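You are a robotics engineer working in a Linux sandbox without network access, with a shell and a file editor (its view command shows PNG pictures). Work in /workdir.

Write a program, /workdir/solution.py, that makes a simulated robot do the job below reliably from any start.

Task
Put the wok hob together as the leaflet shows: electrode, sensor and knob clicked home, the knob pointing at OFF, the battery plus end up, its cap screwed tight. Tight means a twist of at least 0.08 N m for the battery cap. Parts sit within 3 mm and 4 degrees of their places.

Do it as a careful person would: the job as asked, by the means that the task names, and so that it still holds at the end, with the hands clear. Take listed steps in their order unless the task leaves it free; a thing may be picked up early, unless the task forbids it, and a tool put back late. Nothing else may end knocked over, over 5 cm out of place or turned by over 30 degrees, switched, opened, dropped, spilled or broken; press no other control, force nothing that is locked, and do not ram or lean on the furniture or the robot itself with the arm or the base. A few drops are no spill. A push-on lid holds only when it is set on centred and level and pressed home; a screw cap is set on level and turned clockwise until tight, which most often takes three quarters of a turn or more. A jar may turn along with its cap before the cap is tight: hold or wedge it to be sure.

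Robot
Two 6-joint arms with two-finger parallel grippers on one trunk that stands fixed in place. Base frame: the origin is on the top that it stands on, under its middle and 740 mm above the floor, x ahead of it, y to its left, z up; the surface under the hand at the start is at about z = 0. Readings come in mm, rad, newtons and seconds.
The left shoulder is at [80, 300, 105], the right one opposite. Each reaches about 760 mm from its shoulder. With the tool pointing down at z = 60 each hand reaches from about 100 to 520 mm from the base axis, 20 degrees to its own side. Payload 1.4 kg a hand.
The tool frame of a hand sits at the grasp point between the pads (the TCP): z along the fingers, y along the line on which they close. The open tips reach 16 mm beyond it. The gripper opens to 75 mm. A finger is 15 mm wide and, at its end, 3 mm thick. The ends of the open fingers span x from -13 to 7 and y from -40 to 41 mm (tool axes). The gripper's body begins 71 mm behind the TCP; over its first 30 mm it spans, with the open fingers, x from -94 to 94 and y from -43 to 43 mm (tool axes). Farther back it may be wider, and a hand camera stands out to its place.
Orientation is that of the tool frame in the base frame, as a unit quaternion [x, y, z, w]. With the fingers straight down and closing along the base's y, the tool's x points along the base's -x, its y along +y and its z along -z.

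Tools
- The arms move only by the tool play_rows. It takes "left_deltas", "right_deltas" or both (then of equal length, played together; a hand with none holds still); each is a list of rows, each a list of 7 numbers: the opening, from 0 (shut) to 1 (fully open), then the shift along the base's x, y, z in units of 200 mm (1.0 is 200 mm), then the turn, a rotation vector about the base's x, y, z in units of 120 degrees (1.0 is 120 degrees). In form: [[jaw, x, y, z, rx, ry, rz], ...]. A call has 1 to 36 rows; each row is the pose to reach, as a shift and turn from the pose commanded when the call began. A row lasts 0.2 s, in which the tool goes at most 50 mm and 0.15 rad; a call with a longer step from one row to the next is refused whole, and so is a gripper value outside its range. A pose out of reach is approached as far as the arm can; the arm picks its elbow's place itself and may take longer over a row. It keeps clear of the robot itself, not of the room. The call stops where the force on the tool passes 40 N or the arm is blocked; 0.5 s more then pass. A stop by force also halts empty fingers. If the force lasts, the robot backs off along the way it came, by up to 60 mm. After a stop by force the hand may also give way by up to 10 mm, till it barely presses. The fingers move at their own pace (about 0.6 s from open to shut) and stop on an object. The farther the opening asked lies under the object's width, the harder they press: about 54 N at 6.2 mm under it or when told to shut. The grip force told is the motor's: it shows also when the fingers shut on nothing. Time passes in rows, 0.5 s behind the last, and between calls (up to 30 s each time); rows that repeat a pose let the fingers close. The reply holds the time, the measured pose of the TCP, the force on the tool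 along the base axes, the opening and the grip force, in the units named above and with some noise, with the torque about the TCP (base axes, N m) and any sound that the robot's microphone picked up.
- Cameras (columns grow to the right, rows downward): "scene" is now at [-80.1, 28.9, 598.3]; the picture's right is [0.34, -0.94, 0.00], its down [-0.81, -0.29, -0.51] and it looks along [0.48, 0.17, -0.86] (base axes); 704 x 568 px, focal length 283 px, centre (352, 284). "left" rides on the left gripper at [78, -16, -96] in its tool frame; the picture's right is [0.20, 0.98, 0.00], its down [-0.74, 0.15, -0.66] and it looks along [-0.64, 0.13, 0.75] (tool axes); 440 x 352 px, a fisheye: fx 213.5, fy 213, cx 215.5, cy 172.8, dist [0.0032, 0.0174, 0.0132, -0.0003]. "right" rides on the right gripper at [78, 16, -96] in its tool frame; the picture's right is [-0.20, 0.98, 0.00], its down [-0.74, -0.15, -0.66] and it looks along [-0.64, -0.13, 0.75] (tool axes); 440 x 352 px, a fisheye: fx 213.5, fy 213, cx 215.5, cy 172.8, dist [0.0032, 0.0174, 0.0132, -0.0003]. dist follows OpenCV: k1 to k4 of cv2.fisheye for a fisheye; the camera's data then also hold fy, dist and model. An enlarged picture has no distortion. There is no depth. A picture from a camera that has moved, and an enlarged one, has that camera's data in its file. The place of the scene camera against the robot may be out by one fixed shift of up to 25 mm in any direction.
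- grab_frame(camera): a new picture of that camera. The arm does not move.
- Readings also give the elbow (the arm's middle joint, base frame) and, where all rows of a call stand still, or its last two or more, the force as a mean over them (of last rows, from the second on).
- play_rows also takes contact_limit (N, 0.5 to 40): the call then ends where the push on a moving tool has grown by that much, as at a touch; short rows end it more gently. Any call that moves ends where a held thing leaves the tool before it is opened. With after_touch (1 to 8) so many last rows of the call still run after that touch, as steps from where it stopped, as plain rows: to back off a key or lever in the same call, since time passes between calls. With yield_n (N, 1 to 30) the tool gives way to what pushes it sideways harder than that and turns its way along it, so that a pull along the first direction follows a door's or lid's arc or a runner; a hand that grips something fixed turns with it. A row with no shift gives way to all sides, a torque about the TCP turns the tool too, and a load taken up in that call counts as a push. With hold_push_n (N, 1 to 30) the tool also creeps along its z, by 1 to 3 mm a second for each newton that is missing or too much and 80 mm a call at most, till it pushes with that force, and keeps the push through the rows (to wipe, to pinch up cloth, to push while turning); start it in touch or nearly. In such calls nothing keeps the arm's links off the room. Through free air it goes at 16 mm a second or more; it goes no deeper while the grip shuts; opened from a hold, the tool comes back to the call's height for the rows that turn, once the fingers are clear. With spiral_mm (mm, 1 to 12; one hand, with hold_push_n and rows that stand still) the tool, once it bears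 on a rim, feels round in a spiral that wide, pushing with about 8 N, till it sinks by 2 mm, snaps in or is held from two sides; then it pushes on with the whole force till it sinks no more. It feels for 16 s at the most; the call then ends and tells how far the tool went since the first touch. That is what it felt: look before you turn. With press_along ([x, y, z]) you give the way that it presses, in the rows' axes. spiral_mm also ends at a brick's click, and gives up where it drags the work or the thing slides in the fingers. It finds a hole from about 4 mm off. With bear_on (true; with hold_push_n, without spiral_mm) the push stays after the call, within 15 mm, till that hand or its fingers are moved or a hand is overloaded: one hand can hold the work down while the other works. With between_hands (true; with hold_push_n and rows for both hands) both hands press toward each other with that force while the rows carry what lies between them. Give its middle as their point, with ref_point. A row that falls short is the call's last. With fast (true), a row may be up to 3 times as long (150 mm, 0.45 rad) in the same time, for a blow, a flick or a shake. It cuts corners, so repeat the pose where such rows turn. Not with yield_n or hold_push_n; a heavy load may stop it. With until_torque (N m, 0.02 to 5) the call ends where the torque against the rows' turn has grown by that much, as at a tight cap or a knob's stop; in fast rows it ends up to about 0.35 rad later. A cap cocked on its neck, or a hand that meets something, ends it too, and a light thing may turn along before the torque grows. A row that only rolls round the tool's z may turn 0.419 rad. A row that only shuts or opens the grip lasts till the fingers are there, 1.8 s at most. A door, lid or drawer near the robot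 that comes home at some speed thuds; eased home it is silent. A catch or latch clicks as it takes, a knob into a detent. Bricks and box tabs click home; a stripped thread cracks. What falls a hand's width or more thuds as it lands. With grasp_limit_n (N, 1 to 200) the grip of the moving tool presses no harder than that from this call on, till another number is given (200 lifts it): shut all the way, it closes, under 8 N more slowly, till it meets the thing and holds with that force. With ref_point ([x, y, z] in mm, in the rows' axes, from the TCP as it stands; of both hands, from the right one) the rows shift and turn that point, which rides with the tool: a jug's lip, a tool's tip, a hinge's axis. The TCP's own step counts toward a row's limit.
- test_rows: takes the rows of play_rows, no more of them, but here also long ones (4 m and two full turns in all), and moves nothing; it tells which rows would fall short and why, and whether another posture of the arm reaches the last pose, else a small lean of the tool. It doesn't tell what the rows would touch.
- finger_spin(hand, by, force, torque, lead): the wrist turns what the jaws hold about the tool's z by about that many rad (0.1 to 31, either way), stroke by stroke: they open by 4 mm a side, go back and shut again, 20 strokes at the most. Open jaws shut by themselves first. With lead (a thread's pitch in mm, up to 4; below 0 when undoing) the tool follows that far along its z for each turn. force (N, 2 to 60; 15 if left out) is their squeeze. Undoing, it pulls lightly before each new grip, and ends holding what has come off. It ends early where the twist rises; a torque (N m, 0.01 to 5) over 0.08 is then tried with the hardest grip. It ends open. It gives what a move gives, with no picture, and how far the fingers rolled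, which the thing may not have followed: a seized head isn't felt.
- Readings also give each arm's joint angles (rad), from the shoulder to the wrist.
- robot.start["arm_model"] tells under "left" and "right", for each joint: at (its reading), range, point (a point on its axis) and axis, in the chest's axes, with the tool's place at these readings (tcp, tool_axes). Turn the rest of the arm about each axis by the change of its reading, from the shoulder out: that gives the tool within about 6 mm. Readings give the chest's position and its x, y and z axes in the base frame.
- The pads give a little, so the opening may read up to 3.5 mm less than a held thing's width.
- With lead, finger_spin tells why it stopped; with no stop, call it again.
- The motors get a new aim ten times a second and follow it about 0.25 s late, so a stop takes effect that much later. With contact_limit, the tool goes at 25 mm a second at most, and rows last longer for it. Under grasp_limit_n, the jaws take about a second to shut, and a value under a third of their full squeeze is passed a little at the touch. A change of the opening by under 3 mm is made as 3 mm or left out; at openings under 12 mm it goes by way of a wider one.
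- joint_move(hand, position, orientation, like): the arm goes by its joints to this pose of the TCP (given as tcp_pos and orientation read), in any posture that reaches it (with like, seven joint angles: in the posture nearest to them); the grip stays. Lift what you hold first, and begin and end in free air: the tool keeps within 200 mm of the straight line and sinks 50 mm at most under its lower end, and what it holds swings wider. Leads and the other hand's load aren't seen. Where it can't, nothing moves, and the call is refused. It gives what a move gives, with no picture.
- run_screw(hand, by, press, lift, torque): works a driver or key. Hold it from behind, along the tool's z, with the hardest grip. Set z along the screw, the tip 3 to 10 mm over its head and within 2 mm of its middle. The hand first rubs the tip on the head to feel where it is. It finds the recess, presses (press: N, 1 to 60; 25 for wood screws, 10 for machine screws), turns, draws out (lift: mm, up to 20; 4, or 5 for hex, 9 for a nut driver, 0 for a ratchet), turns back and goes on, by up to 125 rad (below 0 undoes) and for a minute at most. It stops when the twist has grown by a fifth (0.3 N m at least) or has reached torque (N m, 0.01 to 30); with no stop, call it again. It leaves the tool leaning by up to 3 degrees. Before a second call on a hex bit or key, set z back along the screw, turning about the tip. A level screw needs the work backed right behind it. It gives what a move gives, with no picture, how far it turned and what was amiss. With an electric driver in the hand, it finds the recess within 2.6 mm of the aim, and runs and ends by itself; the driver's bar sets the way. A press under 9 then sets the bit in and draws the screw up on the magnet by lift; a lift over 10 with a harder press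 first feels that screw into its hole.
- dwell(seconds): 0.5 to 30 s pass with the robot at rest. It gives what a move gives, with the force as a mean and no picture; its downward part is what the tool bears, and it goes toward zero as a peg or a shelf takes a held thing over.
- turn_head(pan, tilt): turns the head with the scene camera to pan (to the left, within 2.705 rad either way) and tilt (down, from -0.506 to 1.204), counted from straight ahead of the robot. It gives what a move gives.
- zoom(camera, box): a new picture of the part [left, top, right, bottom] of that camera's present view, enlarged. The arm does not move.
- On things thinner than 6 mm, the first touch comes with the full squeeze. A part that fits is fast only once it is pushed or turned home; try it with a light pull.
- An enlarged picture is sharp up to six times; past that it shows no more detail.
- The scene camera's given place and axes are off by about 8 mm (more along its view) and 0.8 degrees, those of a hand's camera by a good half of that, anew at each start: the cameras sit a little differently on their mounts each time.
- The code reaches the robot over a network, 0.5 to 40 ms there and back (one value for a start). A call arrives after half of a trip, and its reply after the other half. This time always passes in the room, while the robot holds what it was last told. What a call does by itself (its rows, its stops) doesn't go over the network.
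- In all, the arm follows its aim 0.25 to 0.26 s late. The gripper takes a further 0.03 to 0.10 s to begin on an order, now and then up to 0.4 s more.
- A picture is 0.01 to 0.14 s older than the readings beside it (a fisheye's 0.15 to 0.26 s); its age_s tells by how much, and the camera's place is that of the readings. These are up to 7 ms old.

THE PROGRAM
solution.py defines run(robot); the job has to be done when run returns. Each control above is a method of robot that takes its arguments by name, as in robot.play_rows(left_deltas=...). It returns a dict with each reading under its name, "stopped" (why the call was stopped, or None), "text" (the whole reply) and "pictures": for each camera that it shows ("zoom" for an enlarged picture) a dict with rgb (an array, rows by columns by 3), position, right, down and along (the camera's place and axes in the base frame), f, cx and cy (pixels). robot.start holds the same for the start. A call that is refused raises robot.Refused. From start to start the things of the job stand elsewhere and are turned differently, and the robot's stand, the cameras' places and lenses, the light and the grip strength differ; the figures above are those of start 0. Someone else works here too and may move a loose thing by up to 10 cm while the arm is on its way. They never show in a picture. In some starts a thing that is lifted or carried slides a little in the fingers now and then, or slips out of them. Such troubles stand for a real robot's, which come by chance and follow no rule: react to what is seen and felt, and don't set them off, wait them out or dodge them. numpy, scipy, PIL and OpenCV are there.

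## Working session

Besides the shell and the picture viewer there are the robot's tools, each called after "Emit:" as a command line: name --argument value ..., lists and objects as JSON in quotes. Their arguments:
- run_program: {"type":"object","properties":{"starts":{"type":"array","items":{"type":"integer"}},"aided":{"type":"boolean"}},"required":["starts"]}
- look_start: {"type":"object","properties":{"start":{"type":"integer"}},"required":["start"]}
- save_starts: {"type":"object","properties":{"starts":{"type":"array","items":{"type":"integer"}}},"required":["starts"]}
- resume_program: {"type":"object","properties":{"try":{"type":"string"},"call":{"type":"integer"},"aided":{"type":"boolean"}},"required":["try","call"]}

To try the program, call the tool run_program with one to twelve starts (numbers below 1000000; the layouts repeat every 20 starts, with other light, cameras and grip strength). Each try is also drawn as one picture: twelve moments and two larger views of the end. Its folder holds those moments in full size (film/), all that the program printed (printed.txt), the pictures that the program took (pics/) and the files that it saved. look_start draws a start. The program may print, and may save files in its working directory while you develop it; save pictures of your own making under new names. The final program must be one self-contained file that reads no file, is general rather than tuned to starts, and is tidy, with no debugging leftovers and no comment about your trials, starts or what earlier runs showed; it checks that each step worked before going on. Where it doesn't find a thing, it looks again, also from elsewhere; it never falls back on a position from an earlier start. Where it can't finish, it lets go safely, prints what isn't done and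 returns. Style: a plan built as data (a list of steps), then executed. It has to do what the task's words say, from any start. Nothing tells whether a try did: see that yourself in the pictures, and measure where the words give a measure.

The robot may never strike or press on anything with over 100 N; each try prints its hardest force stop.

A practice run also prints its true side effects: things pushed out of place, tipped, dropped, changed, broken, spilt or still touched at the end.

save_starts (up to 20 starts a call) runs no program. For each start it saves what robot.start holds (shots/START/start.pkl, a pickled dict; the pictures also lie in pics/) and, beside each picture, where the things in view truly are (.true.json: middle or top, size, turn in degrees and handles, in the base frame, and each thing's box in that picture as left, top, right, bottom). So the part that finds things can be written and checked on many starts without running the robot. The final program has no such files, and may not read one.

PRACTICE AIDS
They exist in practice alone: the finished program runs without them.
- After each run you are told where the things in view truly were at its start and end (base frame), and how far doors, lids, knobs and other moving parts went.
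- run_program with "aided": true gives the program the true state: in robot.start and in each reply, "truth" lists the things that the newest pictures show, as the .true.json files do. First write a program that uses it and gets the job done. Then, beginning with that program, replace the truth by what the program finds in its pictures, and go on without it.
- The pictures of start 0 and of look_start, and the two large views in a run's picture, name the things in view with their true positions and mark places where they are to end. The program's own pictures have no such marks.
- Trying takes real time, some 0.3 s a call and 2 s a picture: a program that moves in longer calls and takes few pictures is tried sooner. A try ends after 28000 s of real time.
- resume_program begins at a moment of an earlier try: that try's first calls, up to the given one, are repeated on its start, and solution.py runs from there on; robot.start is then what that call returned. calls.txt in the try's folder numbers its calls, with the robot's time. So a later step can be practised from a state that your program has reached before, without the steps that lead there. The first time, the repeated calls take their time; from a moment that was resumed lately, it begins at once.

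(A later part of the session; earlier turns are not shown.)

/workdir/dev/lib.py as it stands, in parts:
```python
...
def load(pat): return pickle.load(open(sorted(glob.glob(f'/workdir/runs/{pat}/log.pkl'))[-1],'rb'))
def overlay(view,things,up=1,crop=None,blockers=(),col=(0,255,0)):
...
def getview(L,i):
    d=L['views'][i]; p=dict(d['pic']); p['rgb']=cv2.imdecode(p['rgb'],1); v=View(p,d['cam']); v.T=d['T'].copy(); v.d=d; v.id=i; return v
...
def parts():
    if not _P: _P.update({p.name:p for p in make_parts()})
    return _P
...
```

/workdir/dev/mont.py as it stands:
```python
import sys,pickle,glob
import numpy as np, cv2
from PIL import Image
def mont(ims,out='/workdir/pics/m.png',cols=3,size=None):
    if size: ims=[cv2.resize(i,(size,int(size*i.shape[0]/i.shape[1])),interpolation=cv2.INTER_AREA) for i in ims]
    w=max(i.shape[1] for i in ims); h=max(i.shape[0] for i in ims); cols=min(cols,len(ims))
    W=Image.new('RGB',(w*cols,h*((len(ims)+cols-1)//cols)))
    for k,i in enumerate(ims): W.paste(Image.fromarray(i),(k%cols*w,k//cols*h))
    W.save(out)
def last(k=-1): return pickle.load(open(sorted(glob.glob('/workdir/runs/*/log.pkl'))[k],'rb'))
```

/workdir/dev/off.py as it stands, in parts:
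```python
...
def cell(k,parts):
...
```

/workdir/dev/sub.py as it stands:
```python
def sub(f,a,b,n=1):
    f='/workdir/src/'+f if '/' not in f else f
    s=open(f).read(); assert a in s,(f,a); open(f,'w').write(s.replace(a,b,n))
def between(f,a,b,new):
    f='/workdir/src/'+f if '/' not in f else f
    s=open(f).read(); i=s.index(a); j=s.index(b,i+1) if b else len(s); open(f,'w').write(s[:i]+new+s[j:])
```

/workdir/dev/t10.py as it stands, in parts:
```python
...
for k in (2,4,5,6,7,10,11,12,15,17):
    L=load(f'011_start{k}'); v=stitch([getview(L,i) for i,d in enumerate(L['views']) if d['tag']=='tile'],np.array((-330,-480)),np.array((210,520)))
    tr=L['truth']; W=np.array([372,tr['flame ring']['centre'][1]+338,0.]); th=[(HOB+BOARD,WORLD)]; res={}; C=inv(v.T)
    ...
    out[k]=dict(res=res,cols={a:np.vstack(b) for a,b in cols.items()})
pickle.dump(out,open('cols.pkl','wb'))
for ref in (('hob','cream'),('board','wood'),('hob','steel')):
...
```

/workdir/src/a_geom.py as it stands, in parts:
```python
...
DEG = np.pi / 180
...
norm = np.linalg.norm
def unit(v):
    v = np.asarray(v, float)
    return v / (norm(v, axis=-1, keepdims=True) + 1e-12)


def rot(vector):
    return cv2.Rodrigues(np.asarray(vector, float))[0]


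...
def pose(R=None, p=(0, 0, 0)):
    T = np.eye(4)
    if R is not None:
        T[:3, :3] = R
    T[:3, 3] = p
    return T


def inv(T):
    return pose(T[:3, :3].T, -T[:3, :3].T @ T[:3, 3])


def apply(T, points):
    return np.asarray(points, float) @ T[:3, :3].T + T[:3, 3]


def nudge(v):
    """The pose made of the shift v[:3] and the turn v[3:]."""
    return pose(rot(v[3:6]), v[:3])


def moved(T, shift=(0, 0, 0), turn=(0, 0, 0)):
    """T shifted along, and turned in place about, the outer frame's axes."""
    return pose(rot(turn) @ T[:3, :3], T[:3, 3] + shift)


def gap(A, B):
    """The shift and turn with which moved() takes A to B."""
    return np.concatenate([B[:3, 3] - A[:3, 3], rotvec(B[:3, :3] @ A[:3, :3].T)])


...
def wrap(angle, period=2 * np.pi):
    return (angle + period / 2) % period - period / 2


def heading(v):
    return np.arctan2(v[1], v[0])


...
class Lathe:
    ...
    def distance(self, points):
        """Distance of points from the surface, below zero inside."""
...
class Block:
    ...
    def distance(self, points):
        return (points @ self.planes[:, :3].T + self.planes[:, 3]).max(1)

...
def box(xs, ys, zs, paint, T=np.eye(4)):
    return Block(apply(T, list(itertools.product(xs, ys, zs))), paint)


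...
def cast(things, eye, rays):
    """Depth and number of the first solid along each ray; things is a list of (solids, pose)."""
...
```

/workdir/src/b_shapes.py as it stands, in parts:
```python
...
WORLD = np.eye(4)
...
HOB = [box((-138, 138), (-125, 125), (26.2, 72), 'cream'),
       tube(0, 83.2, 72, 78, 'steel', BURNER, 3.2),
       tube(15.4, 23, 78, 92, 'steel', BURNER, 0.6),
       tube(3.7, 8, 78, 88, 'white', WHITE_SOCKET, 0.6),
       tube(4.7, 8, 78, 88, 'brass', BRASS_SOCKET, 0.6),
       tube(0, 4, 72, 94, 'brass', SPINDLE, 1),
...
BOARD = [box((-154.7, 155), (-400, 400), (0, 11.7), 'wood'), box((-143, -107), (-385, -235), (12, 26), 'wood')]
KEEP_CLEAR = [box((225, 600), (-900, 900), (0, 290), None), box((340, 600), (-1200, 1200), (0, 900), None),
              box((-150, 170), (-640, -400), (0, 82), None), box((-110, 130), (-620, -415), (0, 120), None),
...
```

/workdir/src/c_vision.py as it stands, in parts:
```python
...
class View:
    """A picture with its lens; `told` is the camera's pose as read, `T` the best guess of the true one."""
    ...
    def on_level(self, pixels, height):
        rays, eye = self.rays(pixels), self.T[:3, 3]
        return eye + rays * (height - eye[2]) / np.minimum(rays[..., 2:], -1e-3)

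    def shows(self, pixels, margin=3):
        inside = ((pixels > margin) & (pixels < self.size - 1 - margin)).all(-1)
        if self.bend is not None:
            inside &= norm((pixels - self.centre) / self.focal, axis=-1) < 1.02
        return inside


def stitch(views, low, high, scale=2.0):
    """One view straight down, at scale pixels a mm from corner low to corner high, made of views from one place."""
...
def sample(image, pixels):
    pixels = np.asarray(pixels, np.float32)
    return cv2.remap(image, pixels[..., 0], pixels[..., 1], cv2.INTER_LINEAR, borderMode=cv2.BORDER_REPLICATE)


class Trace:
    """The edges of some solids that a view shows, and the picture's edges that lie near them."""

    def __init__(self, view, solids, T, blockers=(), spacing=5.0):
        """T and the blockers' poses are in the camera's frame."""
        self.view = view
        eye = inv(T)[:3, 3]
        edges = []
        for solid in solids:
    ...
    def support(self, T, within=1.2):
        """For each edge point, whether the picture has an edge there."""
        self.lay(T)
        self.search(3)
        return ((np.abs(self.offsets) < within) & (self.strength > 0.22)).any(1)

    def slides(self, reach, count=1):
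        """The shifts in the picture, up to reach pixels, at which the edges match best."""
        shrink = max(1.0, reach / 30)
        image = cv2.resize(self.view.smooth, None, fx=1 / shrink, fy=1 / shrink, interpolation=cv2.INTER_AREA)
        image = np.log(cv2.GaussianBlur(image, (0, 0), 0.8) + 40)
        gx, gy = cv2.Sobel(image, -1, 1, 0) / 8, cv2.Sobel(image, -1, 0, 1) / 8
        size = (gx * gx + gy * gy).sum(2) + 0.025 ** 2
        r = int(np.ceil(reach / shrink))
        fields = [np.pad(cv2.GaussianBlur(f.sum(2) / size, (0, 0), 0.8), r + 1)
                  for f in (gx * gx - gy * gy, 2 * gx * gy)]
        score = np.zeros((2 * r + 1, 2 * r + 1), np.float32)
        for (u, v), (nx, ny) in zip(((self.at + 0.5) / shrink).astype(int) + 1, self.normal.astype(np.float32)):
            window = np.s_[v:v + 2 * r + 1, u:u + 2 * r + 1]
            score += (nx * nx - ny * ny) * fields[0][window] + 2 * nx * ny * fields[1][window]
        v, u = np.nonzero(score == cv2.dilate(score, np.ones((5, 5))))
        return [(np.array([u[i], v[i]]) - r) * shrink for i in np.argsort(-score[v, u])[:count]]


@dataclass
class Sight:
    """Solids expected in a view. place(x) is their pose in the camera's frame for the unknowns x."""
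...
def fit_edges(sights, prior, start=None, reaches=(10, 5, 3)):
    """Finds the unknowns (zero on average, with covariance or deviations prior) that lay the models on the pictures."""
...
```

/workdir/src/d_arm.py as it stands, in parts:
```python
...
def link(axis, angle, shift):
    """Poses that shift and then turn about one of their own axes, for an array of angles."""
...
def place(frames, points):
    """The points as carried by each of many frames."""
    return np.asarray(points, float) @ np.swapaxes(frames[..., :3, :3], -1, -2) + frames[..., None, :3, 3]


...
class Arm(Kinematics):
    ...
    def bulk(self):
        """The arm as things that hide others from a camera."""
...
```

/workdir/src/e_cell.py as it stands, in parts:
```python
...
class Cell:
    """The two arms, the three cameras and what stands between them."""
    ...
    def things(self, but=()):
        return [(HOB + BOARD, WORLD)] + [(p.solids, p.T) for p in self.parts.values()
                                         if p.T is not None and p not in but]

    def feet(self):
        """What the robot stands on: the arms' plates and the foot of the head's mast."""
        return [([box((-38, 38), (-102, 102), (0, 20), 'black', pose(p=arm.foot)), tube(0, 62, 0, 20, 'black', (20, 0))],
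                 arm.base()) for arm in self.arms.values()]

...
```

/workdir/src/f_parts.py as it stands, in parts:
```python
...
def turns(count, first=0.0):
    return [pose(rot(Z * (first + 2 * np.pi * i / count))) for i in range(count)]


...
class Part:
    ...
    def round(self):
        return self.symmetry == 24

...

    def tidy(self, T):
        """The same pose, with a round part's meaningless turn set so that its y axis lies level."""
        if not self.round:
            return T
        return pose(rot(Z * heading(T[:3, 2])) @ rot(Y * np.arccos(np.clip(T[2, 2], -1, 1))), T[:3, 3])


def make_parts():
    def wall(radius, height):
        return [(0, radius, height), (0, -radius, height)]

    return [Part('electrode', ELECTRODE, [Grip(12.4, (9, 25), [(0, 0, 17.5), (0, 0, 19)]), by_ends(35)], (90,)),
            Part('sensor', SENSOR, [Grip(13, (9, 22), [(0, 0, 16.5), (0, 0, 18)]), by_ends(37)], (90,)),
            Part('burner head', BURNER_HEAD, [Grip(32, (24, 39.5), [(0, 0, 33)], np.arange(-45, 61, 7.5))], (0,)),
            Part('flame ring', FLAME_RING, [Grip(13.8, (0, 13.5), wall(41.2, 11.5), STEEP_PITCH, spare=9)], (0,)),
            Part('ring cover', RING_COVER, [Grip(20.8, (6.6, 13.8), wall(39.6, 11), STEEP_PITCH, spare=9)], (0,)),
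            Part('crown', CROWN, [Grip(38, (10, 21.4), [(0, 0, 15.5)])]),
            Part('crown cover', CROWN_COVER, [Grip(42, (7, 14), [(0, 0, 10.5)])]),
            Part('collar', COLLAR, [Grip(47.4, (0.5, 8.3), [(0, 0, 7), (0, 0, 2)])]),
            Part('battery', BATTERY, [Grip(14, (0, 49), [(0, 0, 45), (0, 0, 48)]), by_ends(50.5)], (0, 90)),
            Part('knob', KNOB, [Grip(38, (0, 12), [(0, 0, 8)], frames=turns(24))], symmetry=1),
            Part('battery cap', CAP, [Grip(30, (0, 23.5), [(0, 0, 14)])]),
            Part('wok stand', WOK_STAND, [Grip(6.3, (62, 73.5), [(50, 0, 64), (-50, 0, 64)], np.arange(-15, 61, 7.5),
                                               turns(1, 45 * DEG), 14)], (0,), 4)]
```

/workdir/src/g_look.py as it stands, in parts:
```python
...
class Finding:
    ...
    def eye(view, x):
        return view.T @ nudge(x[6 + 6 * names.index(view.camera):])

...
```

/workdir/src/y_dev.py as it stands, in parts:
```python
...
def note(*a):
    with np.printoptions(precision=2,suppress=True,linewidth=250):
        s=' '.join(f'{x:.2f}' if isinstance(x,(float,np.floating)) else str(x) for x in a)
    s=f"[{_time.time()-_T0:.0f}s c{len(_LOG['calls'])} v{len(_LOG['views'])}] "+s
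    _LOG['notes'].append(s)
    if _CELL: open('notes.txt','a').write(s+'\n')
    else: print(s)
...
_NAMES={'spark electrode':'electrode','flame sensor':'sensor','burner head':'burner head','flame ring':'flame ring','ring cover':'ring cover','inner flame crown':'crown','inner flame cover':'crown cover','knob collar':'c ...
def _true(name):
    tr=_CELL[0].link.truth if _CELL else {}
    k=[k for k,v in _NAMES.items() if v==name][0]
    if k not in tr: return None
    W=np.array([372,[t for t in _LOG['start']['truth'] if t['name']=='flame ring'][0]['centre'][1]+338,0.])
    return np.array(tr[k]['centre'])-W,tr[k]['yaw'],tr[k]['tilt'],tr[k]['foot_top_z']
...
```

```bash
cd /workdir/dev; cat > p1.py <<'E'
from sub import *
between('c_vision.py','    def slides(self','@dataclass\nclass Sight','''    def agreement(self, grain, shrink, reach):
        """How well the edges lie along the grain of the shrunk picture, for each shift of up to reach of its pixels."""
        nx, ny = self.normal.T
        return sum(shifted_sums(field, (self.at + 0.5) / shrink, weights, reach)
                   for field, weights in zip(grain, (nx * nx - ny * ny, 2 * nx * ny))) / max(len(nx), 1)

    def slides(self, reach, count=1):
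        """The shifts in the picture, up to reach pixels, at which the edges match best."""
        shrink = max(1.0, reach / 30)
        reach = int(np.ceil(reach / shrink))
        score = self.agreement(grain(self.view.shrunk(shrink)), shrink, reach)
        return [(peak - reach) * shrink for peak in peaks(score, 2)[:count]]


''')
sub('c_vision.py','''class Trace:''','''def grain(image):
    """Two maps that tell the direction of the edges in an image, much alike for weak and strong ones."""
    image = np.log(cv2.GaussianBlur(image, (0, 0), 0.8) + 40)
    gx, gy = cv2.Sobel(image, -1, 1, 0) / 8, cv2.Sobel(image, -1, 0, 1) / 8
    size = (gx * gx + gy * gy).sum(2) + 0.025 ** 2
    return [cv2.GaussianBlur(f.sum(2) / size, (0, 0), 0.8) for f in (gx * gx - gy * gy, 2 * gx * gy)]


def shifted_sums(image, pixels, weights, reach):
    """The weighted sum of an image over some pixels, for each shift of them by up to reach."""
    steps = np.arange(-reach, reach + 1)
    u, v = (np.clip(p.astype(int)[:, None] + steps, 0, n - 1) for p, n in zip(pixels.T, image.shape[::-1]))
    return np.tensordot(np.float32(weights), image[v[:, :, None], u[:, None]], 1)


def peaks(score, apart):
    """The pixels at which a map is highest within so many pixels, the highest first."""
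    v, u = np.nonzero(score == cv2.dilate(score, np.ones((2 * apart + 1, 2 * apart + 1))))
    return np.stack([u, v], 1)[np.argsort(-score[v, u])]


class Trace:''')
sub('c_vision.py','''    def shows(self''','''    def shrunk(self, by):
        return cv2.resize(self.smooth, None, fx=1 / by, fy=1 / by, interpolation=cv2.INTER_AREA)

    def shows(self''')
sub('f_parts.py','''    def tidy(self''','''    def attitudes(self):
        """The ways in which it may be found lying, in groups from likely to unlikely."""
        def tilted(*tilts):
            return [T @ pose(rot(Y * tilt * DEG)) for tilt in tilts for T in turns(1 if tilt % 180 == 0 else 16)]

        if self.height > 3 * self.radius:
            return tilted(0, 90, 180), tilted(68, 112, 45, 135)
        return tilted(0), tilted(12, 28, 90, 180), tilted(50, 150)

    def tidy(self''')
sub('b_shapes.py','KEEP_CLEAR =','HOLDER_HOLES = ((-125, -255, 17), (-125, -310, 17), (-125, -365, 12))\nKEEP_CLEAR =')
E
python3 p1.py
cat > ../src/g_search.py <<'E'
# ---------------------------------------------------------------- searching for parts

# Ranges of lightness, redness and blueness, as logarithms against the colour of the board's wood.
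PAINTS = {'black': ((-3, -0.1), (-0.23, -0.08), (0.24, 0.45)), 'white': ((-0.1, 1.2), (-0.24, -0.12), (0.21, 0.38)),
          'brass': ((-0.8, 0.7), (-0.1, 0.2), (-0.65, -0.24)), 'copper': ((-0.9, 0.3), (0.15, 0.45), (-0.62, -0.06)),
          'green': ((-1, 0.3), (-0.95, -0.35), (-0.3, 0.1)), 'red': ((-1.3, -0.2), (0.55, 1.1), (0.08, 0.34)),
          'steel': ((-0.35, 0.5), (-0.2, -0.1), (0.175, 0.27))}
WORK_AREA = np.array([(-330.0, -480), (210, 520)])


def likeness(rgb, wood, paint):
    """How much colours look like a paint, from 0 to 1."""
    r, g, b = np.moveaxis(np.log((rgb + 8) / np.float32(wood + 8)), -1, 0)
    result = 1
    for value, (low, high), soft in zip((g, r - g, b - g - 0.1 * np.minimum(g, 0)), PAINTS[paint], (0.2, 0.06, 0.04)):
        result = result * np.clip(1 + np.minimum(value - low, high - value) / soft, 0, 1)
    return result


def grid(low, high, counts):
    return np.stack(np.meshgrid(*(np.linspace(a, b, 2 * n + 1)[1::2] for a, b, n in zip(low, high, counts))), -1)


def painted(view, part, T, blockers):
    """Pixels spread over what a view shows of a part, paint by paint."""
    corners = view.pixels(apply(T, part.hull))
    pixels = grid(corners.min(0), corners.max(0), [int(18 + part.reach / 4)] * 2).reshape(-1, 2)
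    which = cast([(part.solids, T), *blockers], view.T[:3, 3], view.rays(pixels))[1]
    paints = np.array([s.paint for s in part.solids] + [''])[np.minimum(which, len(part.solids))]
    return {paint: pixels[paints == paint] for paint in PAINTS if paint in paints}


class Survey:
    """A plan view of some of the work area, in which parts are looked for by their colours and shapes."""

    def __init__(self, cell, view, robot, wood):
        self.cell, self.view, self.robot, self.wood = cell, view, robot, wood
        self.eye, self.small = view.T[:3, 3], view.shrunk(2)
        self.grain = grain(self.small)
        self.paints = {paint: likeness(self.small, wood, paint) * self.small.any(2) for paint in PAINTS}
        self.rays = view.rays(grid((0, 0), view.size, view.size // 4))
        self.unexplained = np.ones(self.rays.shape[:2], np.float32)
        self.explain(robot + cell.feet() + [(HOB[2:], WORLD)] + cell.things()[1:])

    def explain(self, things):
        which = cast(things, self.eye, self.rays.reshape(-1, 3))[1].reshape(self.unexplained.shape)
        self.unexplained *= cv2.erode(np.float32(which < 0), np.ones((3, 3)))

    def spots(self, part):
        """Pixels at which there is a patch of the part's colour and size, the likeliest first."""
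        paint, n = part.solids[0].paint, int(part.reach / 2) + 5
        rays = unit(np.insert(grid((-2 * n - 1,) * 2, (2 * n + 1,) * 2, (2 * n + 1,) * 2), 2, -2000, axis=2))
        own = [i for i, solid in enumerate(part.solids) if solid.paint == paint]
        shadow = np.mean([np.isin(cast([(part.solids, T @ spin @ pose(p=-part.middle))], 2000 * Z, rays.reshape(-1, 3))[1], own)
                          for T in part.attitudes()[0] for spin in turns(1 if part.round else 7)], 0).reshape(rays.shape[:2])
        kernel = np.float32(shadow / shadow.sum() - 0.7 * (shadow == 0) / (shadow == 0).sum())
        patches = cv2.resize(self.paints[paint], self.unexplained.shape[::-1], interpolation=cv2.INTER_AREA)
        score = cv2.filter2D(patches * self.unexplained, -1, kernel, borderType=cv2.BORDER_CONSTANT)
        return [4 * p + 2 for p in peaks(score, 10)[:5] if score[p[1], p[0]] > 0.1]

    def slide(self, part, T, blockers):
        """The best match, and the pose with it, as a part at T is shifted a little in the picture."""
        reach, C = int(8 + part.reach / 6), inv(self.view.T)
        trace = Trace(self.view, part.solids, C @ T, [(s, C @ P) for s, P in blockers])
        areas = painted(self.view, part, T, blockers)
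        if not areas or len(trace.at) < 15:
            return 0.0, T
        colour = sum(shifted_sums(self.paints[paint], pixels / 2, np.full(len(pixels), len(pixels) ** -0.5), reach)
                     for paint, pixels in areas.items()) / sum(len(pixels) ** 0.5 for pixels in areas.values())
        score = colour * (0.1 + np.maximum(trace.agreement(self.grain, 2, reach), 0))
        centre = apply(T, part.middle)
        there = self.view.on_level(self.view.pixels(centre) + 2 * (peaks(score, 1)[0] - reach), centre[2])
        return score.max(), moved(T, there - centre)

    def grounded(self, part, T):
        """The pose along the line of sight at which the part rests on what is under it."""
        centre = apply(T, part.middle)
        way = unit(self.eye - centre)
        shifts = np.outer(np.arange(-40, 60, 0.5), way)
        points = apply(T, np.vstack([part.points, part.hull])) + shifts[:, None]
        room = np.minimum(distance(self.cell.things([part]), points, 3), points[..., 2]).min(1)
        free = (room[:-1] > -0.2) | ((room[:-1] > -2) & (room[1:] < room[:-1] + 0.03))
        return moved(T, shifts[free.argmax()]) if free.any() else T

    def refine(self, part, T, blockers, sunk=False):
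        """How well the part fits the picture near T, from 0 to 1, and its pose there."""
        C = inv(self.view.T)
        lean = 1 if abs(T[2, 2]) > 0.999 else 3 if abs(T[2, 2]) < 0.01 else 12
        for reaches in ((8, 5), (4, 3)):
            about = pose(p=apply(T, part.middle))
            sight = Sight(self.view, part.solids, lambda x: C @ about @ nudge(x) @ inv(about) @ T,
                          lambda x: [(s, C @ P) for s, P in blockers])
            fit = fit_edges([sight], np.r_[[1 if sunk else 5] * 2, 0.3, lean * DEG, lean * DEG, 12 * DEG], reaches=reaches)
            T = self.view.T @ sight.place(fit.x)
            T = T if sunk else self.grounded(part, T)
        areas = painted(self.view, part, T, blockers)
        seen = sum(map(len, areas.values())) / max(sum(map(len, painted(self.view, part, T, []).values())), 1)
        if seen < 0.4:
            return 0.0, T
        colour = np.average([sample(self.paints[paint], pixels[None] / 2 - 0.25).mean() for paint, pixels in areas.items()],
                            weights=[len(pixels) ** 0.5 for pixels in areas.values()])
        return fit.share * min(1, colour + 0.2) * min(1, seen + 0.25) - 0.003 * lean, T

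    def identify(self, part, pixel, attitudes):
        """The best fit of a part, in one of the attitudes, around a pixel."""
        ray, blockers = self.view.rays(pixel), self.cell.things([part])
        ground = self.eye[2] + ray[2] * min(cast(blockers, self.eye, ray[None])[0][0], -self.eye[2] / ray[2])
        blockers = [([s], P) for solids, P in blockers + self.robot for s in solids
                    if norm(np.cross(apply(P, s.centre) - self.eye, ray)) < s.reach + part.reach + 15]
        tries = []
        for T in attitudes:
            height = ground - apply(T, part.hull - part.middle)[:, 2].min()
            tries.append(self.slide(part, moved(T, self.view.on_level(pixel, height)) @ pose(p=-part.middle), blockers))
        fits = [self.refine(part, pose(p=hole), blockers, sunk=True) for hole in HOLDER_HOLES
                if part.radius < 8 and norm(self.view.pixels(hole + part.middle) - pixel) < 30]
        for _, T in sorted(tries, key=first, reverse=True)[:3]:
            if not part.round:
                T = max((self.slide(part, T @ spin, blockers) for spin in turns(20 * part.symmetry)[:20]), key=first)[1]
            fits.append(self.refine(part, T, blockers))
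        return max(fits, key=first)

    def find(self, parts):
        """Gives a pose to each of the parts that the view shows; the clearest cases are settled first."""
        best = {part: (0.0, None) for part in parts}
        for group, enough in ((0, 0.78), (1, 0.7), (2, 0.55)):
            for part in sorted((p for p in parts if p.T is None), key=lambda p: -p.reach):
                for attitudes, pixel in itertools.product(part.attitudes()[group:group + 1], self.spots(part)):
                    if best[part][0] < 0.85:
                        best[part] = max(best[part], self.identify(part, pixel, attitudes), key=first)
            for part in sorted((p for p in parts if p.T is None), key=lambda p: -best[p][0]):
                quality, T = best[part]
                if quality and np.mean(distance(self.cell.things()[1:], apply(T, part.points), 5) < 3) > 0.4:
                    best[part] = 0.0, None
                elif quality > enough:
                    part.T = part.tidy(T)
                    self.explain([(part.solids, T)])
                    note('found', part.name, group, quality, part.centre, np.arccos(T[2, 2]) / DEG, 'true', _true(part.name))  # dev


E
python3 - <<'E'
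import sys; sys.path.insert(0,'/workdir/dev')
from sub import *
sub('a_geom.py','''def heading(v):''','''def first(pair):
    return pair[0]


def heading(v):''')
E
cat > t11.py <<'E'
from lib import *
import sys,lib
P=parts(); R=pickle.load(open('cols.pkl','rb')); ims=[]
class F: pass
for k in map(int,sys.argv[1:]):
    L=load(f'011_start{k}'); v=stitch([getview(L,i) for i,d in enumerate(L['views']) if d['tag']=='tile'],*WORK_AREA)
    r=F(); r.start=L['start']; c=Cell(r); c.link.reading=L['calls'][2]['r']; c.parts=P
    for h,a in c.arms.items(): a.stand=L['views'][-1]['arms'][h]['stand']
    for p in P.values(): p.T=None
    out={}; lib.note=lambda *a: out.__setitem__(a[1],a[2:4])
    t=time.time(); s=Survey(c,v,[t for a in c.arms.values() for t in a.bulk()],np.median(R[k]['cols']['board','wood'],0)); t1=time.time()-t; s.find(list(P.values()))
    tr=L['truth']; W=np.array([372,tr['flame ring']['centre'][1]+338,0.]); txt=''
    for n,m in lib._NAMES.items():
        p=P[m]
        if p.T is None: txt+=f' | {m} NONE'
        elif n in tr: txt+=f' | {m[:6]} g{out[m][0]} {out[m][1]:.2f} e{norm(p.centre+W-tr[n]["centre"]):.1f} t{np.arccos(p.T[2,2])/DEG-tr[n]["tilt"]:.0f}'+('' if p.round else f' y{wrap(heading(p.T[:3,0])/DEG-90-tr[n]["yaw"],360/p.symmetry):.0f}')
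        else: txt+=f' | {m} ?? {p.centre}'
    print(k,'%.1f %.1fs'%(t1,time.time()-t),txt)
E
python3 t11.py 2 4 5 6 7 10 11 12 15 17
```

```text
2 0.2 35.0s  | electr g1 0.70 e750.0 t46 | sensor g1 0.74 e0.5 t1 | burner g0 0.84 e0.5 t0 | flame  g0 0.94 e1.4 t0 | ring c g0 0.98 e1.0 t0 | crown g0 0.91 e0.8 t1 | crown  g0 1.00 e0.3 t0 | collar g0 1.00 e0.4 t1 | batter g0 0.83 e0.5 t1 | knob g1 0.84 e0.8 t2 y0 | batter g0 0.89 e0.7 t0 | wok stand NONE
4 0.2 33.1s  | electr g1 0.74 e777.5 t47 | sensor g2 0.60 e10.2 t-43 | burner g0 0.83 e0.5 t0 | flame  g0 0.89 e1.3 t0 | ring c g0 1.00 e1.0 t0 | crown g0 0.96 e0.7 t0 | crown  g0 0.95 e0.4 t0 | collar g1 0.96 e0.6 t-0 | batter g0 0.84 e0.7 t1 | knob g0 0.84 e0.7 t1 y-2 | batter g0 0.86 e0.6 t0 | wok stand NONE
5 0.2 36.9s  | electr g1 0.71 e686.9 t46 | sensor g2 0.65 e10.8 t53 | burner g0 0.83 e0.4 t0 | flame  g0 0.98 e1.3 t0 | ring c g0 0.96 e0.9 t0 | crown g0 0.96 e0.8 t1 | crown  g0 0.97 e0.4 t0 | collar g0 0.92 e0.4 t1 | batter g0 0.87 e0.5 t0 | knob NONE | battery cap NONE | wok st g2 0.57 e19.1 t0 y-0
6 0.2 24.4s  | electr g1 0.74 e728.1 t47 | sensor g0 0.78 e0.7 t0 | burner g0 0.84 e0.5 t0 | flame  g0 0.95 e1.0 t0 | ring c g0 0.99 e0.9 t0 | crown g0 0.96 e0.6 t0 | crown  g0 1.00 e0.2 t0 | collar g0 0.98 e0.4 t1 | batter g0 0.86 e0.7 t1 | knob g0 0.88 e0.7 t1 y-1 | batter g1 0.89 e2.5 t-69 | wok st g2 0.55 e19.5 t0 y0
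7 0.2 29.5s  | electr g2 0.59 e563.3 t-45 | sensor g1 1.00 e0.6 t1 | burner g1 0.77 e0.4 t0 | flame  g0 0.93 e1.3 t0 | ring c g0 0.97 e0.9 t0 | crown g0 0.89 e0.7 t0 | crown  g0 0.89 e0.3 t0 | collar g0 0.96 e0.4 t1 | batter g0 0.86 e0.5 t1 | knob g0 0.91 e0.7 t1 y0 | batter g0 0.98 e1.1 t0 | wok st g2 0.58 e18.0 t0 y0
10 0.2 39.2s  | electr g1 0.70 e685.5 t45 | sensor g1 0.74 e1.5 t15 | burner g1 0.77 e0.4 t0 | flame  g0 0.94 e1.2 t0 | ring c g0 0.95 e0.8 t0 | crown g0 0.84 e0.9 t-3 | crown cover NONE | collar g0 0.98 e0.4 t1 | batter g0 0.84 e0.5 t1 | knob g2 0.71 e3.1 t125 y-53 | batter g0 0.97 e0.7 t0 | wok st g2 0.58 e17.9 t0 y0
11 0.2 32.5s  | electr g1 0.70 e502.6 t46 | sensor g2 0.65 e0.9 t-4 | burner g0 0.79 e0.5 t0 | flame  g0 0.93 e0.8 t0 | ring c g0 0.99 e0.7 t0 | crown g0 0.96 e0.6 t0 | crown  g0 1.00 e0.3 t0 | collar g1 0.96 e0.8 t-0 | batter g0 0.84 e0.6 t1 | knob NONE | batter g0 0.97 e0.7 t0 | wok stand NONE
12 0.1 29.1s  | electr g1 0.70 e608.9 t46 | sensor g0 0.95 e0.5 t1 | burner g0 0.78 e0.5 t0 | flame  g0 0.94 e1.1 t0 | ring c g0 1.00 e0.8 t0 | crown g0 0.96 e0.5 t0 | crown  g0 1.00 e0.4 t0 | collar g0 0.85 e1.0 t0 | batter g0 0.79 e0.5 t1 | knob g2 0.63 e0.8 t-1 y-0 | batter g0 0.97 e0.6 t0 | wok stand NONE
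15 0.2 41.2s  | electr g1 0.70 e739.7 t46 | sensor g1 0.75 e6.1 t-25 | burner g1 0.76 e0.5 t0 | flame  g0 0.92 e1.5 t0 | ring c g0 0.92 e1.1 t0 | crown g0 0.92 e0.1 t0 | crown cover NONE | collar g0 0.96 e0.4 t1 | battery NONE | knob NONE | battery cap NONE | wok st g2 0.60 e18.4 t0 y0
17 0.2 31.8s  | electr g1 0.70 e800.2 t46 | sensor g1 0.73 e0.8 t15 | burner g0 0.81 e0.4 t0 | flame  g0 0.94 e1.3 t0 | ring c g0 0.94 e0.9 t0 | crown g0 0.95 e0.6 t0 | crown  g0 0.98 e0.4 t0 | collar g0 0.98 e0.4 t1 | batter g0 0.89 e0.7 t1 | knob g0 0.87 e0.7 t1 y-1 | batter g0 0.91 e0.7 t0 | wok stand NONE
```

```bash
cd /workdir/dev; cat > t12.py <<'E'
from lib import *
P=parts(); R=pickle.load(open('cols.pkl','rb')); ims=[];ims2=[]
for k,n in ((2,'sensor'),(4,'sensor'),(5,'sensor'),(11,'sensor'),(5,'electrode'),(6,'electrode'),(6,'battery cap'),(10,'knob'),(12,'knob'),(11,'knob')):
    L=load(f'011_start{k}'); v=stitch([getview(L,i) for i,d in enumerate(L['views']) if d['tag']=='tile'],*WORK_AREA)
    u,w=v.pixels(apply(R[k]['res'][n][1],P[n].middle)).astype(int); c=v.smooth[w-64:w+64,u-64:u+64]; wood=np.median(R[k]['cols']['board','wood'],0)
    ps=sorted({s.paint for s in P[n].solids})
    m=np.stack([likeness(c,wood,ps[0]),likeness(c,wood,ps[-1]),0*c[...,0]],-1)*255
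    ims.append(np.vstack([cv2.resize(x.astype(np.uint8),None,fx=2,fy=2) for x in (255*(c/255)**.8,m)]))
mont(ims,cols=5)
E
python3 t12.py
```

```text
(no output)
```

View /workdir/pics/m.png

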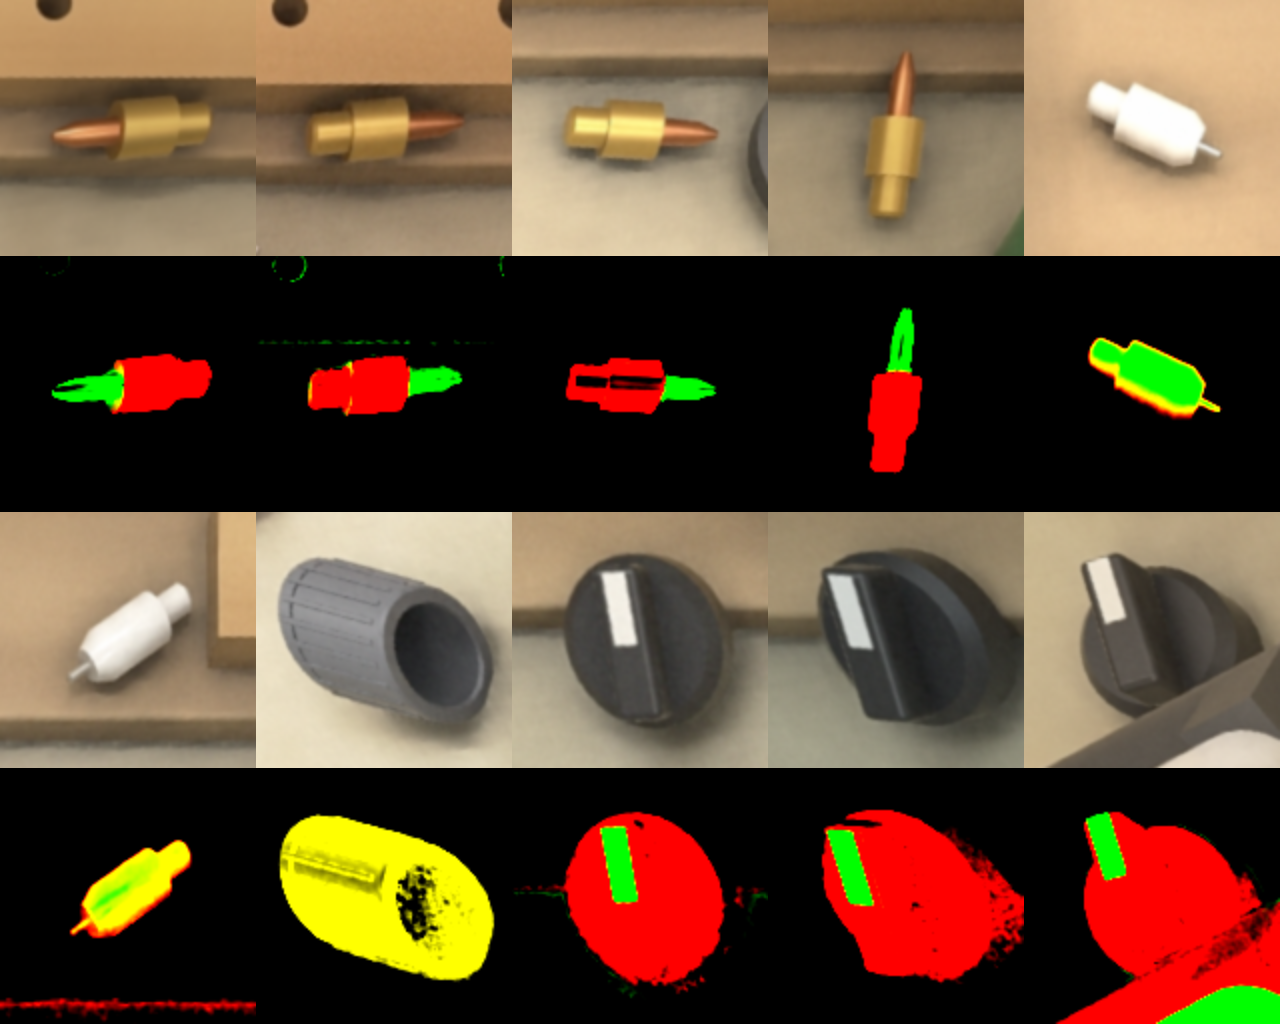

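```bash
cd /workdir/dev; cat > p1.py <<'E'
from sub import *
between('g_search.py','def painted(','class Survey','')
between('g_search.py','    def slide(self','    def grounded','''    def overlap(self, part, T, blockers, reach):
        """How well the part's colours cover those in the picture, for each shift up to reach, and how much of it shows."""
        corners = self.view.pixels(apply(T, part.hull))
        pixels = grid(corners.min(0) - 16, corners.max(0) + 16, [int(26 + part.reach / 4)] * 2).reshape(-1, 2)
        rays = self.view.rays(pixels)
        depth, which = cast([(part.solids, T)], self.eye, rays)
        shows = (depth < cast(blockers, self.eye, rays)[0]) & self.view.shows(pixels)
        paints = np.array([s.paint for s in part.solids])[which]
        around = (which < 0) & (sample(self.unexplained, pixels[None] / 4)[0] > 0.5)
        right, area = np.zeros((2, 2 * reach + 1, 2 * reach + 1))
        for paint in sorted({s.paint for s in part.solids}):
            own, main = shows & (paints == paint), paint == part.solids[0].paint
            right += shifted_sums(self.paints[paint], pixels[own] / 2, np.full(own.sum(), 2 - main), reach)
            area += own.sum() * (2 - main)
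            if main or paint == 'copper':
                area += shifted_sums(self.paints[paint], pixels[around] / 2, np.full(around.sum(), 0.7), reach)
        return right / np.maximum(area, 1), shows.sum() / max((which >= 0).sum(), 1)

    def trace(self, part, T, blockers):
        C = inv(self.view.T)
        return Trace(self.view, part.solids, C @ T, [(s, C @ P) for s, P in blockers])

    def slide(self, part, T, blockers, reach):
        """The best match, and the pose with it, as a part at T is shifted by up to reach mm."""
        score = self.overlap(part, T, blockers, reach)[0]
        score *= 0.3 + np.maximum(self.trace(part, T, blockers).agreement(self.grain, 2, reach), 0)
        centre = apply(T, part.middle)
        there = self.view.on_level(self.view.pixels(centre) + 2 * (peaks(score, 1)[0] - reach), centre[2])
        return score.max(), moved(T, there - centre)

''')
sub('g_search.py','distance(self.cell.things([part]), points, 3)','distance(self.cell.things([part]) + [(UNDER_BOARD, WORLD)], points, 3)')
sub('b_shapes.py','HOLDER_HOLES =',"UNDER_BOARD = [box((-154.7, 155), (-400, 400), (-60, 12), None)]\nHOLDER_HOLES =")
between('g_search.py','''        areas = painted(self.view, part, T, blockers)
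        seen''','    def identify','''        colour, seen = self.overlap(part, T, blockers, 0)
        trace = self.trace(part, T, blockers)
        borne = trace.support(C @ T) - 0.5
        edges = 0.5 + borne @ np.where(trace.outline, 1, 0.5) / max(trace.outline.sum(), 20)
        return edges * min(1, colour.item() + 0.15) * np.clip(3 * seen - 0.8, 0, 1) - 0.003 * lean, T

''')
sub('g_search.py','''            tries.append(self.slide(part, moved(T, self.view.on_level(pixel, height)) @ pose(p=-part.middle), blockers))
''','''            T = moved(T, self.view.on_level(pixel, height)) @ pose(p=-part.middle)
            tries.append(self.slide(part, T, blockers, int(7 + part.reach / 5)))
''')
sub('g_search.py','''self.slide(part, T @ spin, blockers) for spin in turns(20 * part.symmetry)[:20]), key=first)[1]
''','''self.slide(part, T @ spin, blockers, 4) for spin in turns(20 * part.symmetry)[:20]), key=first)[1]
            if abs(T[2, 2]) < 0.9:
                T = max((self.slide(part, moved(T, turn=Z * yaw * DEG), blockers, 4) for yaw in (-8, 0, 8)), key=first)[1]
''')
sub('g_search.py','''        self.unexplained = np.ones(self.rays.shape[:2], np.float32)
''','''        x, y, _ = np.moveaxis(view.on_level(grid((0, 0), view.size, view.size // 4), 12), -1, 0)
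        on_case = cast([(HOB[:1], WORLD)], self.eye, self.rays.reshape(-1, 3))[1].reshape(x.shape) == 0
        self.unexplained = np.float32(on_case | (x < 160))
''')
sub('g_search.py','((0, 0.78), (1, 0.7), (2, 0.55))','((0, 0.85), (1, 0.75), (2, 0.6))')
sub('g_search.py','best[part][0] < 0.85','best[part][0] < 0.85')
E
python3 p1.py; sed -i 's/elif n in tr: txt+=/elif n in tr and out[m][0]==0 and norm(p.centre+W-tr[n]["centre"])<1.6 and abs(np.arccos(p.T[2,2])\/DEG-tr[n]["tilt"])<2 and p.round: txt+=f" {out[m][1]:.2f}"\n        elif n in tr: txt+=/' t11.py; (python3 t11.py 2 4 5 6 7 > o1 & python3 t11.py 10 11 12 15 17 >o2; wait; cat o1 o2)
```

```text
2 0.2 7.3s  | electr g0 0.85 e0.8 t-3 | sensor g1 0.78 e0.7 t0 1.04 1.17 1.15 1.25 1.11 1.08 0.93 | knob g1 0.92 e0.8 t2 y-0 1.09 | wok st g0 0.89 e0.2 t0 y0
4 0.2 10.0s  | electr g2 0.65 e3.0 t25 | sensor g1 0.77 e3.0 t-13 1.04 1.14 1.16 1.34 1.06 | collar g1 1.08 e0.6 t-0 0.87 | knob g0 0.92 e0.7 t1 y-2 0.94 | wok st g0 0.90 e0.3 t0 y0
5 0.2 29.3s  0.91 | sensor g2 0.74 e1.4 t14 1.02 1.22 1.13 1.30 1.09 1.01 0.99 | knob NONE | battery cap NONE | wok st g0 0.92 e0.2 t0 y-0
6 0.2 9.8s  0.91 | sensor g1 0.81 e0.7 t0 1.08 1.19 1.16 1.32 1.10 1.05 0.91 | knob g0 0.99 e0.7 t1 y-1 | batter g1 0.95 e1.5 t-2 | wok st g0 0.93 e0.2 t0 y0
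7 0.3 7.6s  | electr g0 0.91 e0.7 t-4 | sensor g1 1.03 e0.6 t1 0.93 1.17 1.14 1.19 0.99 1.08 0.97 | knob g0 1.00 e0.7 t1 y0 1.13 | wok st g0 0.89 e0.1 t0 y0
10 0.2 22.0s  | electr g1 0.84 e0.4 t-0 | sensor g2 0.70 e1.5 t15 0.96 1.17 1.16 | crown g0 1.10 e1.3 t-3 | crown cover NONE 1.09 0.95 | knob g2 0.71 e0.5 t-1 y2 1.07 | wok st g0 0.87 e0.1 t0 y0
11 0.2 16.5s  | electr g0 0.93 e0.9 t-2 | sensor g2 0.68 e1.6 t-7 0.97 1.16 1.19 1.29 1.09 | collar g1 1.02 e0.8 t-0 0.94 | knob NONE 1.11 | wok st g0 0.96 e0.3 t0 y0
12 0.3 35.1s  0.94 0.96 0.94 1.15 1.21 1.28 1.09 0.92 | batter g1 0.85 e0.5 t1 | knob g2 0.74 e0.8 t-1 y-0 1.07 | wok st g1 0.84 e0.4 t0 y-0
15 0.1 16.1s  | electrode NONE | sensor g2 0.70 e6.1 t-25 0.91 1.17 1.11 1.13 | crown cover NONE 1.06 | battery NONE | knob NONE | battery cap NONE | wok st g0 0.91 e0.3 t0 y0
17 0.1 3.0s  0.88 | sensor g1 1.03 e0.9 t-1 1.01 1.17 1.13 1.24 1.08 1.06 0.98 | knob g0 1.00 e0.7 t1 y-1 1.08 | wok st g0 0.90 e0.2 t0 y0
```

```bash
cd /workdir/dev; cat > t12.py <<'E'
from lib import *
P=parts(); R=pickle.load(open('cols.pkl','rb')); ims=[]
class F: pass
for k,n in ((2,'sensor'),(4,'sensor'),(5,'sensor'),(10,'sensor'),(15,'sensor'),(4,'electrode'),(15,'electrode'),(10,'knob')):
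    L=load(f'011_start{k}'); v=stitch([getview(L,i) for i,d in enumerate(L['views']) if d['tag']=='tile'],*WORK_AREA)
    r=F(); r.start=L['start']; c=Cell(r); c.link.reading=L['calls'][2]['r']; c.parts=P
    for h,a in c.arms.items(): a.stand=L['views'][-1]['arms'][h]['stand']
    s=Survey(c,v,[t for a in c.arms.values() for t in a.bulk()],np.median(R[k]['cols']['board','wood'],0)); p=P[n]
    T0=R[k]['res'][n][1]; px=v.pixels(apply(T0,p.middle)); print(k,n,[(x-px).round().tolist() for x in s.spots(p)])
    q,T=s.identify(p,px,p.attitudes()[0]); b=c.things(); tr=s.trace(p,T,b); ok=tr.support(inv(v.T)@T)
    print('   q %.2f'%q,'col %.2f seen %.2f'%tuple(np.ravel(x)[0] for x in s.overlap(p,T,b,0)),'out %.2f crease %.2f'%(ok[tr.outline].mean(),ok[~tr.outline].mean()),gap(T0,T)[:3],'from true %.2f'%s.refine(p,T0,b)[0])
    u,w=px.astype(int); vv=View(dict(rgb=v.rgb[w-50:w+50,u-50:u+50],f=v.focal[0],cx=v.centre[0]+.5-u+50,cy=v.centre[1]+.5-w+50,right=-Y,down=-X,along=-Z,position=v.T[:3,3]),'scene')
    ims.append(overlay(vv,[(p.solids,T)],4,blockers=b))
mont(ims,cols=4)
E
python3 t12.py
```

```text
2 sensor [[-72.0, -298.0], [128.0, -590.0], [212.0, -530.0], [136.0, -426.0], [72.0, -446.0]]
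   q 0.82 col 0.80 seen 1.00 out 0.78 crease 1.00 [-0.28  0.23  0.56] from true 0.81
4 sensor [[-172.0, -290.0], [116.0, -586.0], [180.0, -566.0], [124.0, -422.0], [60.0, -446.0]]
   q 0.91 col 0.86 seen 1.00 out 0.81 crease 0.92 [-0.24  0.11  0.42] from true 0.88
5 sensor [[-166.0, -349.0], [70.0, -641.0], [134.0, -625.0], [82.0, -477.0], [22.0, -497.0]]
   q 0.87 col 0.74 seen 1.00 out 0.98 crease 0.57 [-0.21  0.12  0.46] from true 0.87
10 sensor [[-212.0, -53.0], [156.0, -673.0], [224.0, -657.0], [168.0, -513.0], [92.0, -553.0]]
   q 0.90 col 0.71 seen 1.00 out 1.00 crease 0.70 [ 0.24 -0.24 -0.56] from true 0.86
15 sensor [[-303.0, 18.0], [73.0, -642.0], [137.0, -622.0], [5.0, -514.0], [81.0, -478.0]]
   q 0.94 col 0.85 seen 1.00 out 0.95 crease 0.50 [ 0.21 -0.26 -0.45] from true 0.91
4 electrode [[-1132.0, -1.0], [-1284.0, 255.0], [-1504.0, 159.0], [-596.0, -441.0], [-492.0, -417.0]]
   q 0.99 col 0.84 seen 1.00 out 0.89 crease 0.90 [-0.09  0.06  0.21] from true 0.99
15 electrode [[409.0, 373.0], [217.0, 209.0], [-1535.0, -107.0], [417.0, 173.0], [37.0, 237.0]]
   q 0.85 col 0.74 seen 0.93 out 0.87 crease 0.89 [-0.13  0.17  0.4 ] from true 0.84
10 knob [[2.0, -1.0], [-554.0, -93.0], [1074.0, 79.0], [962.0, 187.0], [-370.0, -485.0]]
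   q 0.23 col 0.76 seen 1.00 out 0.34 crease 0.29 [-3.92  0.1   3.85] from true 0.71
```

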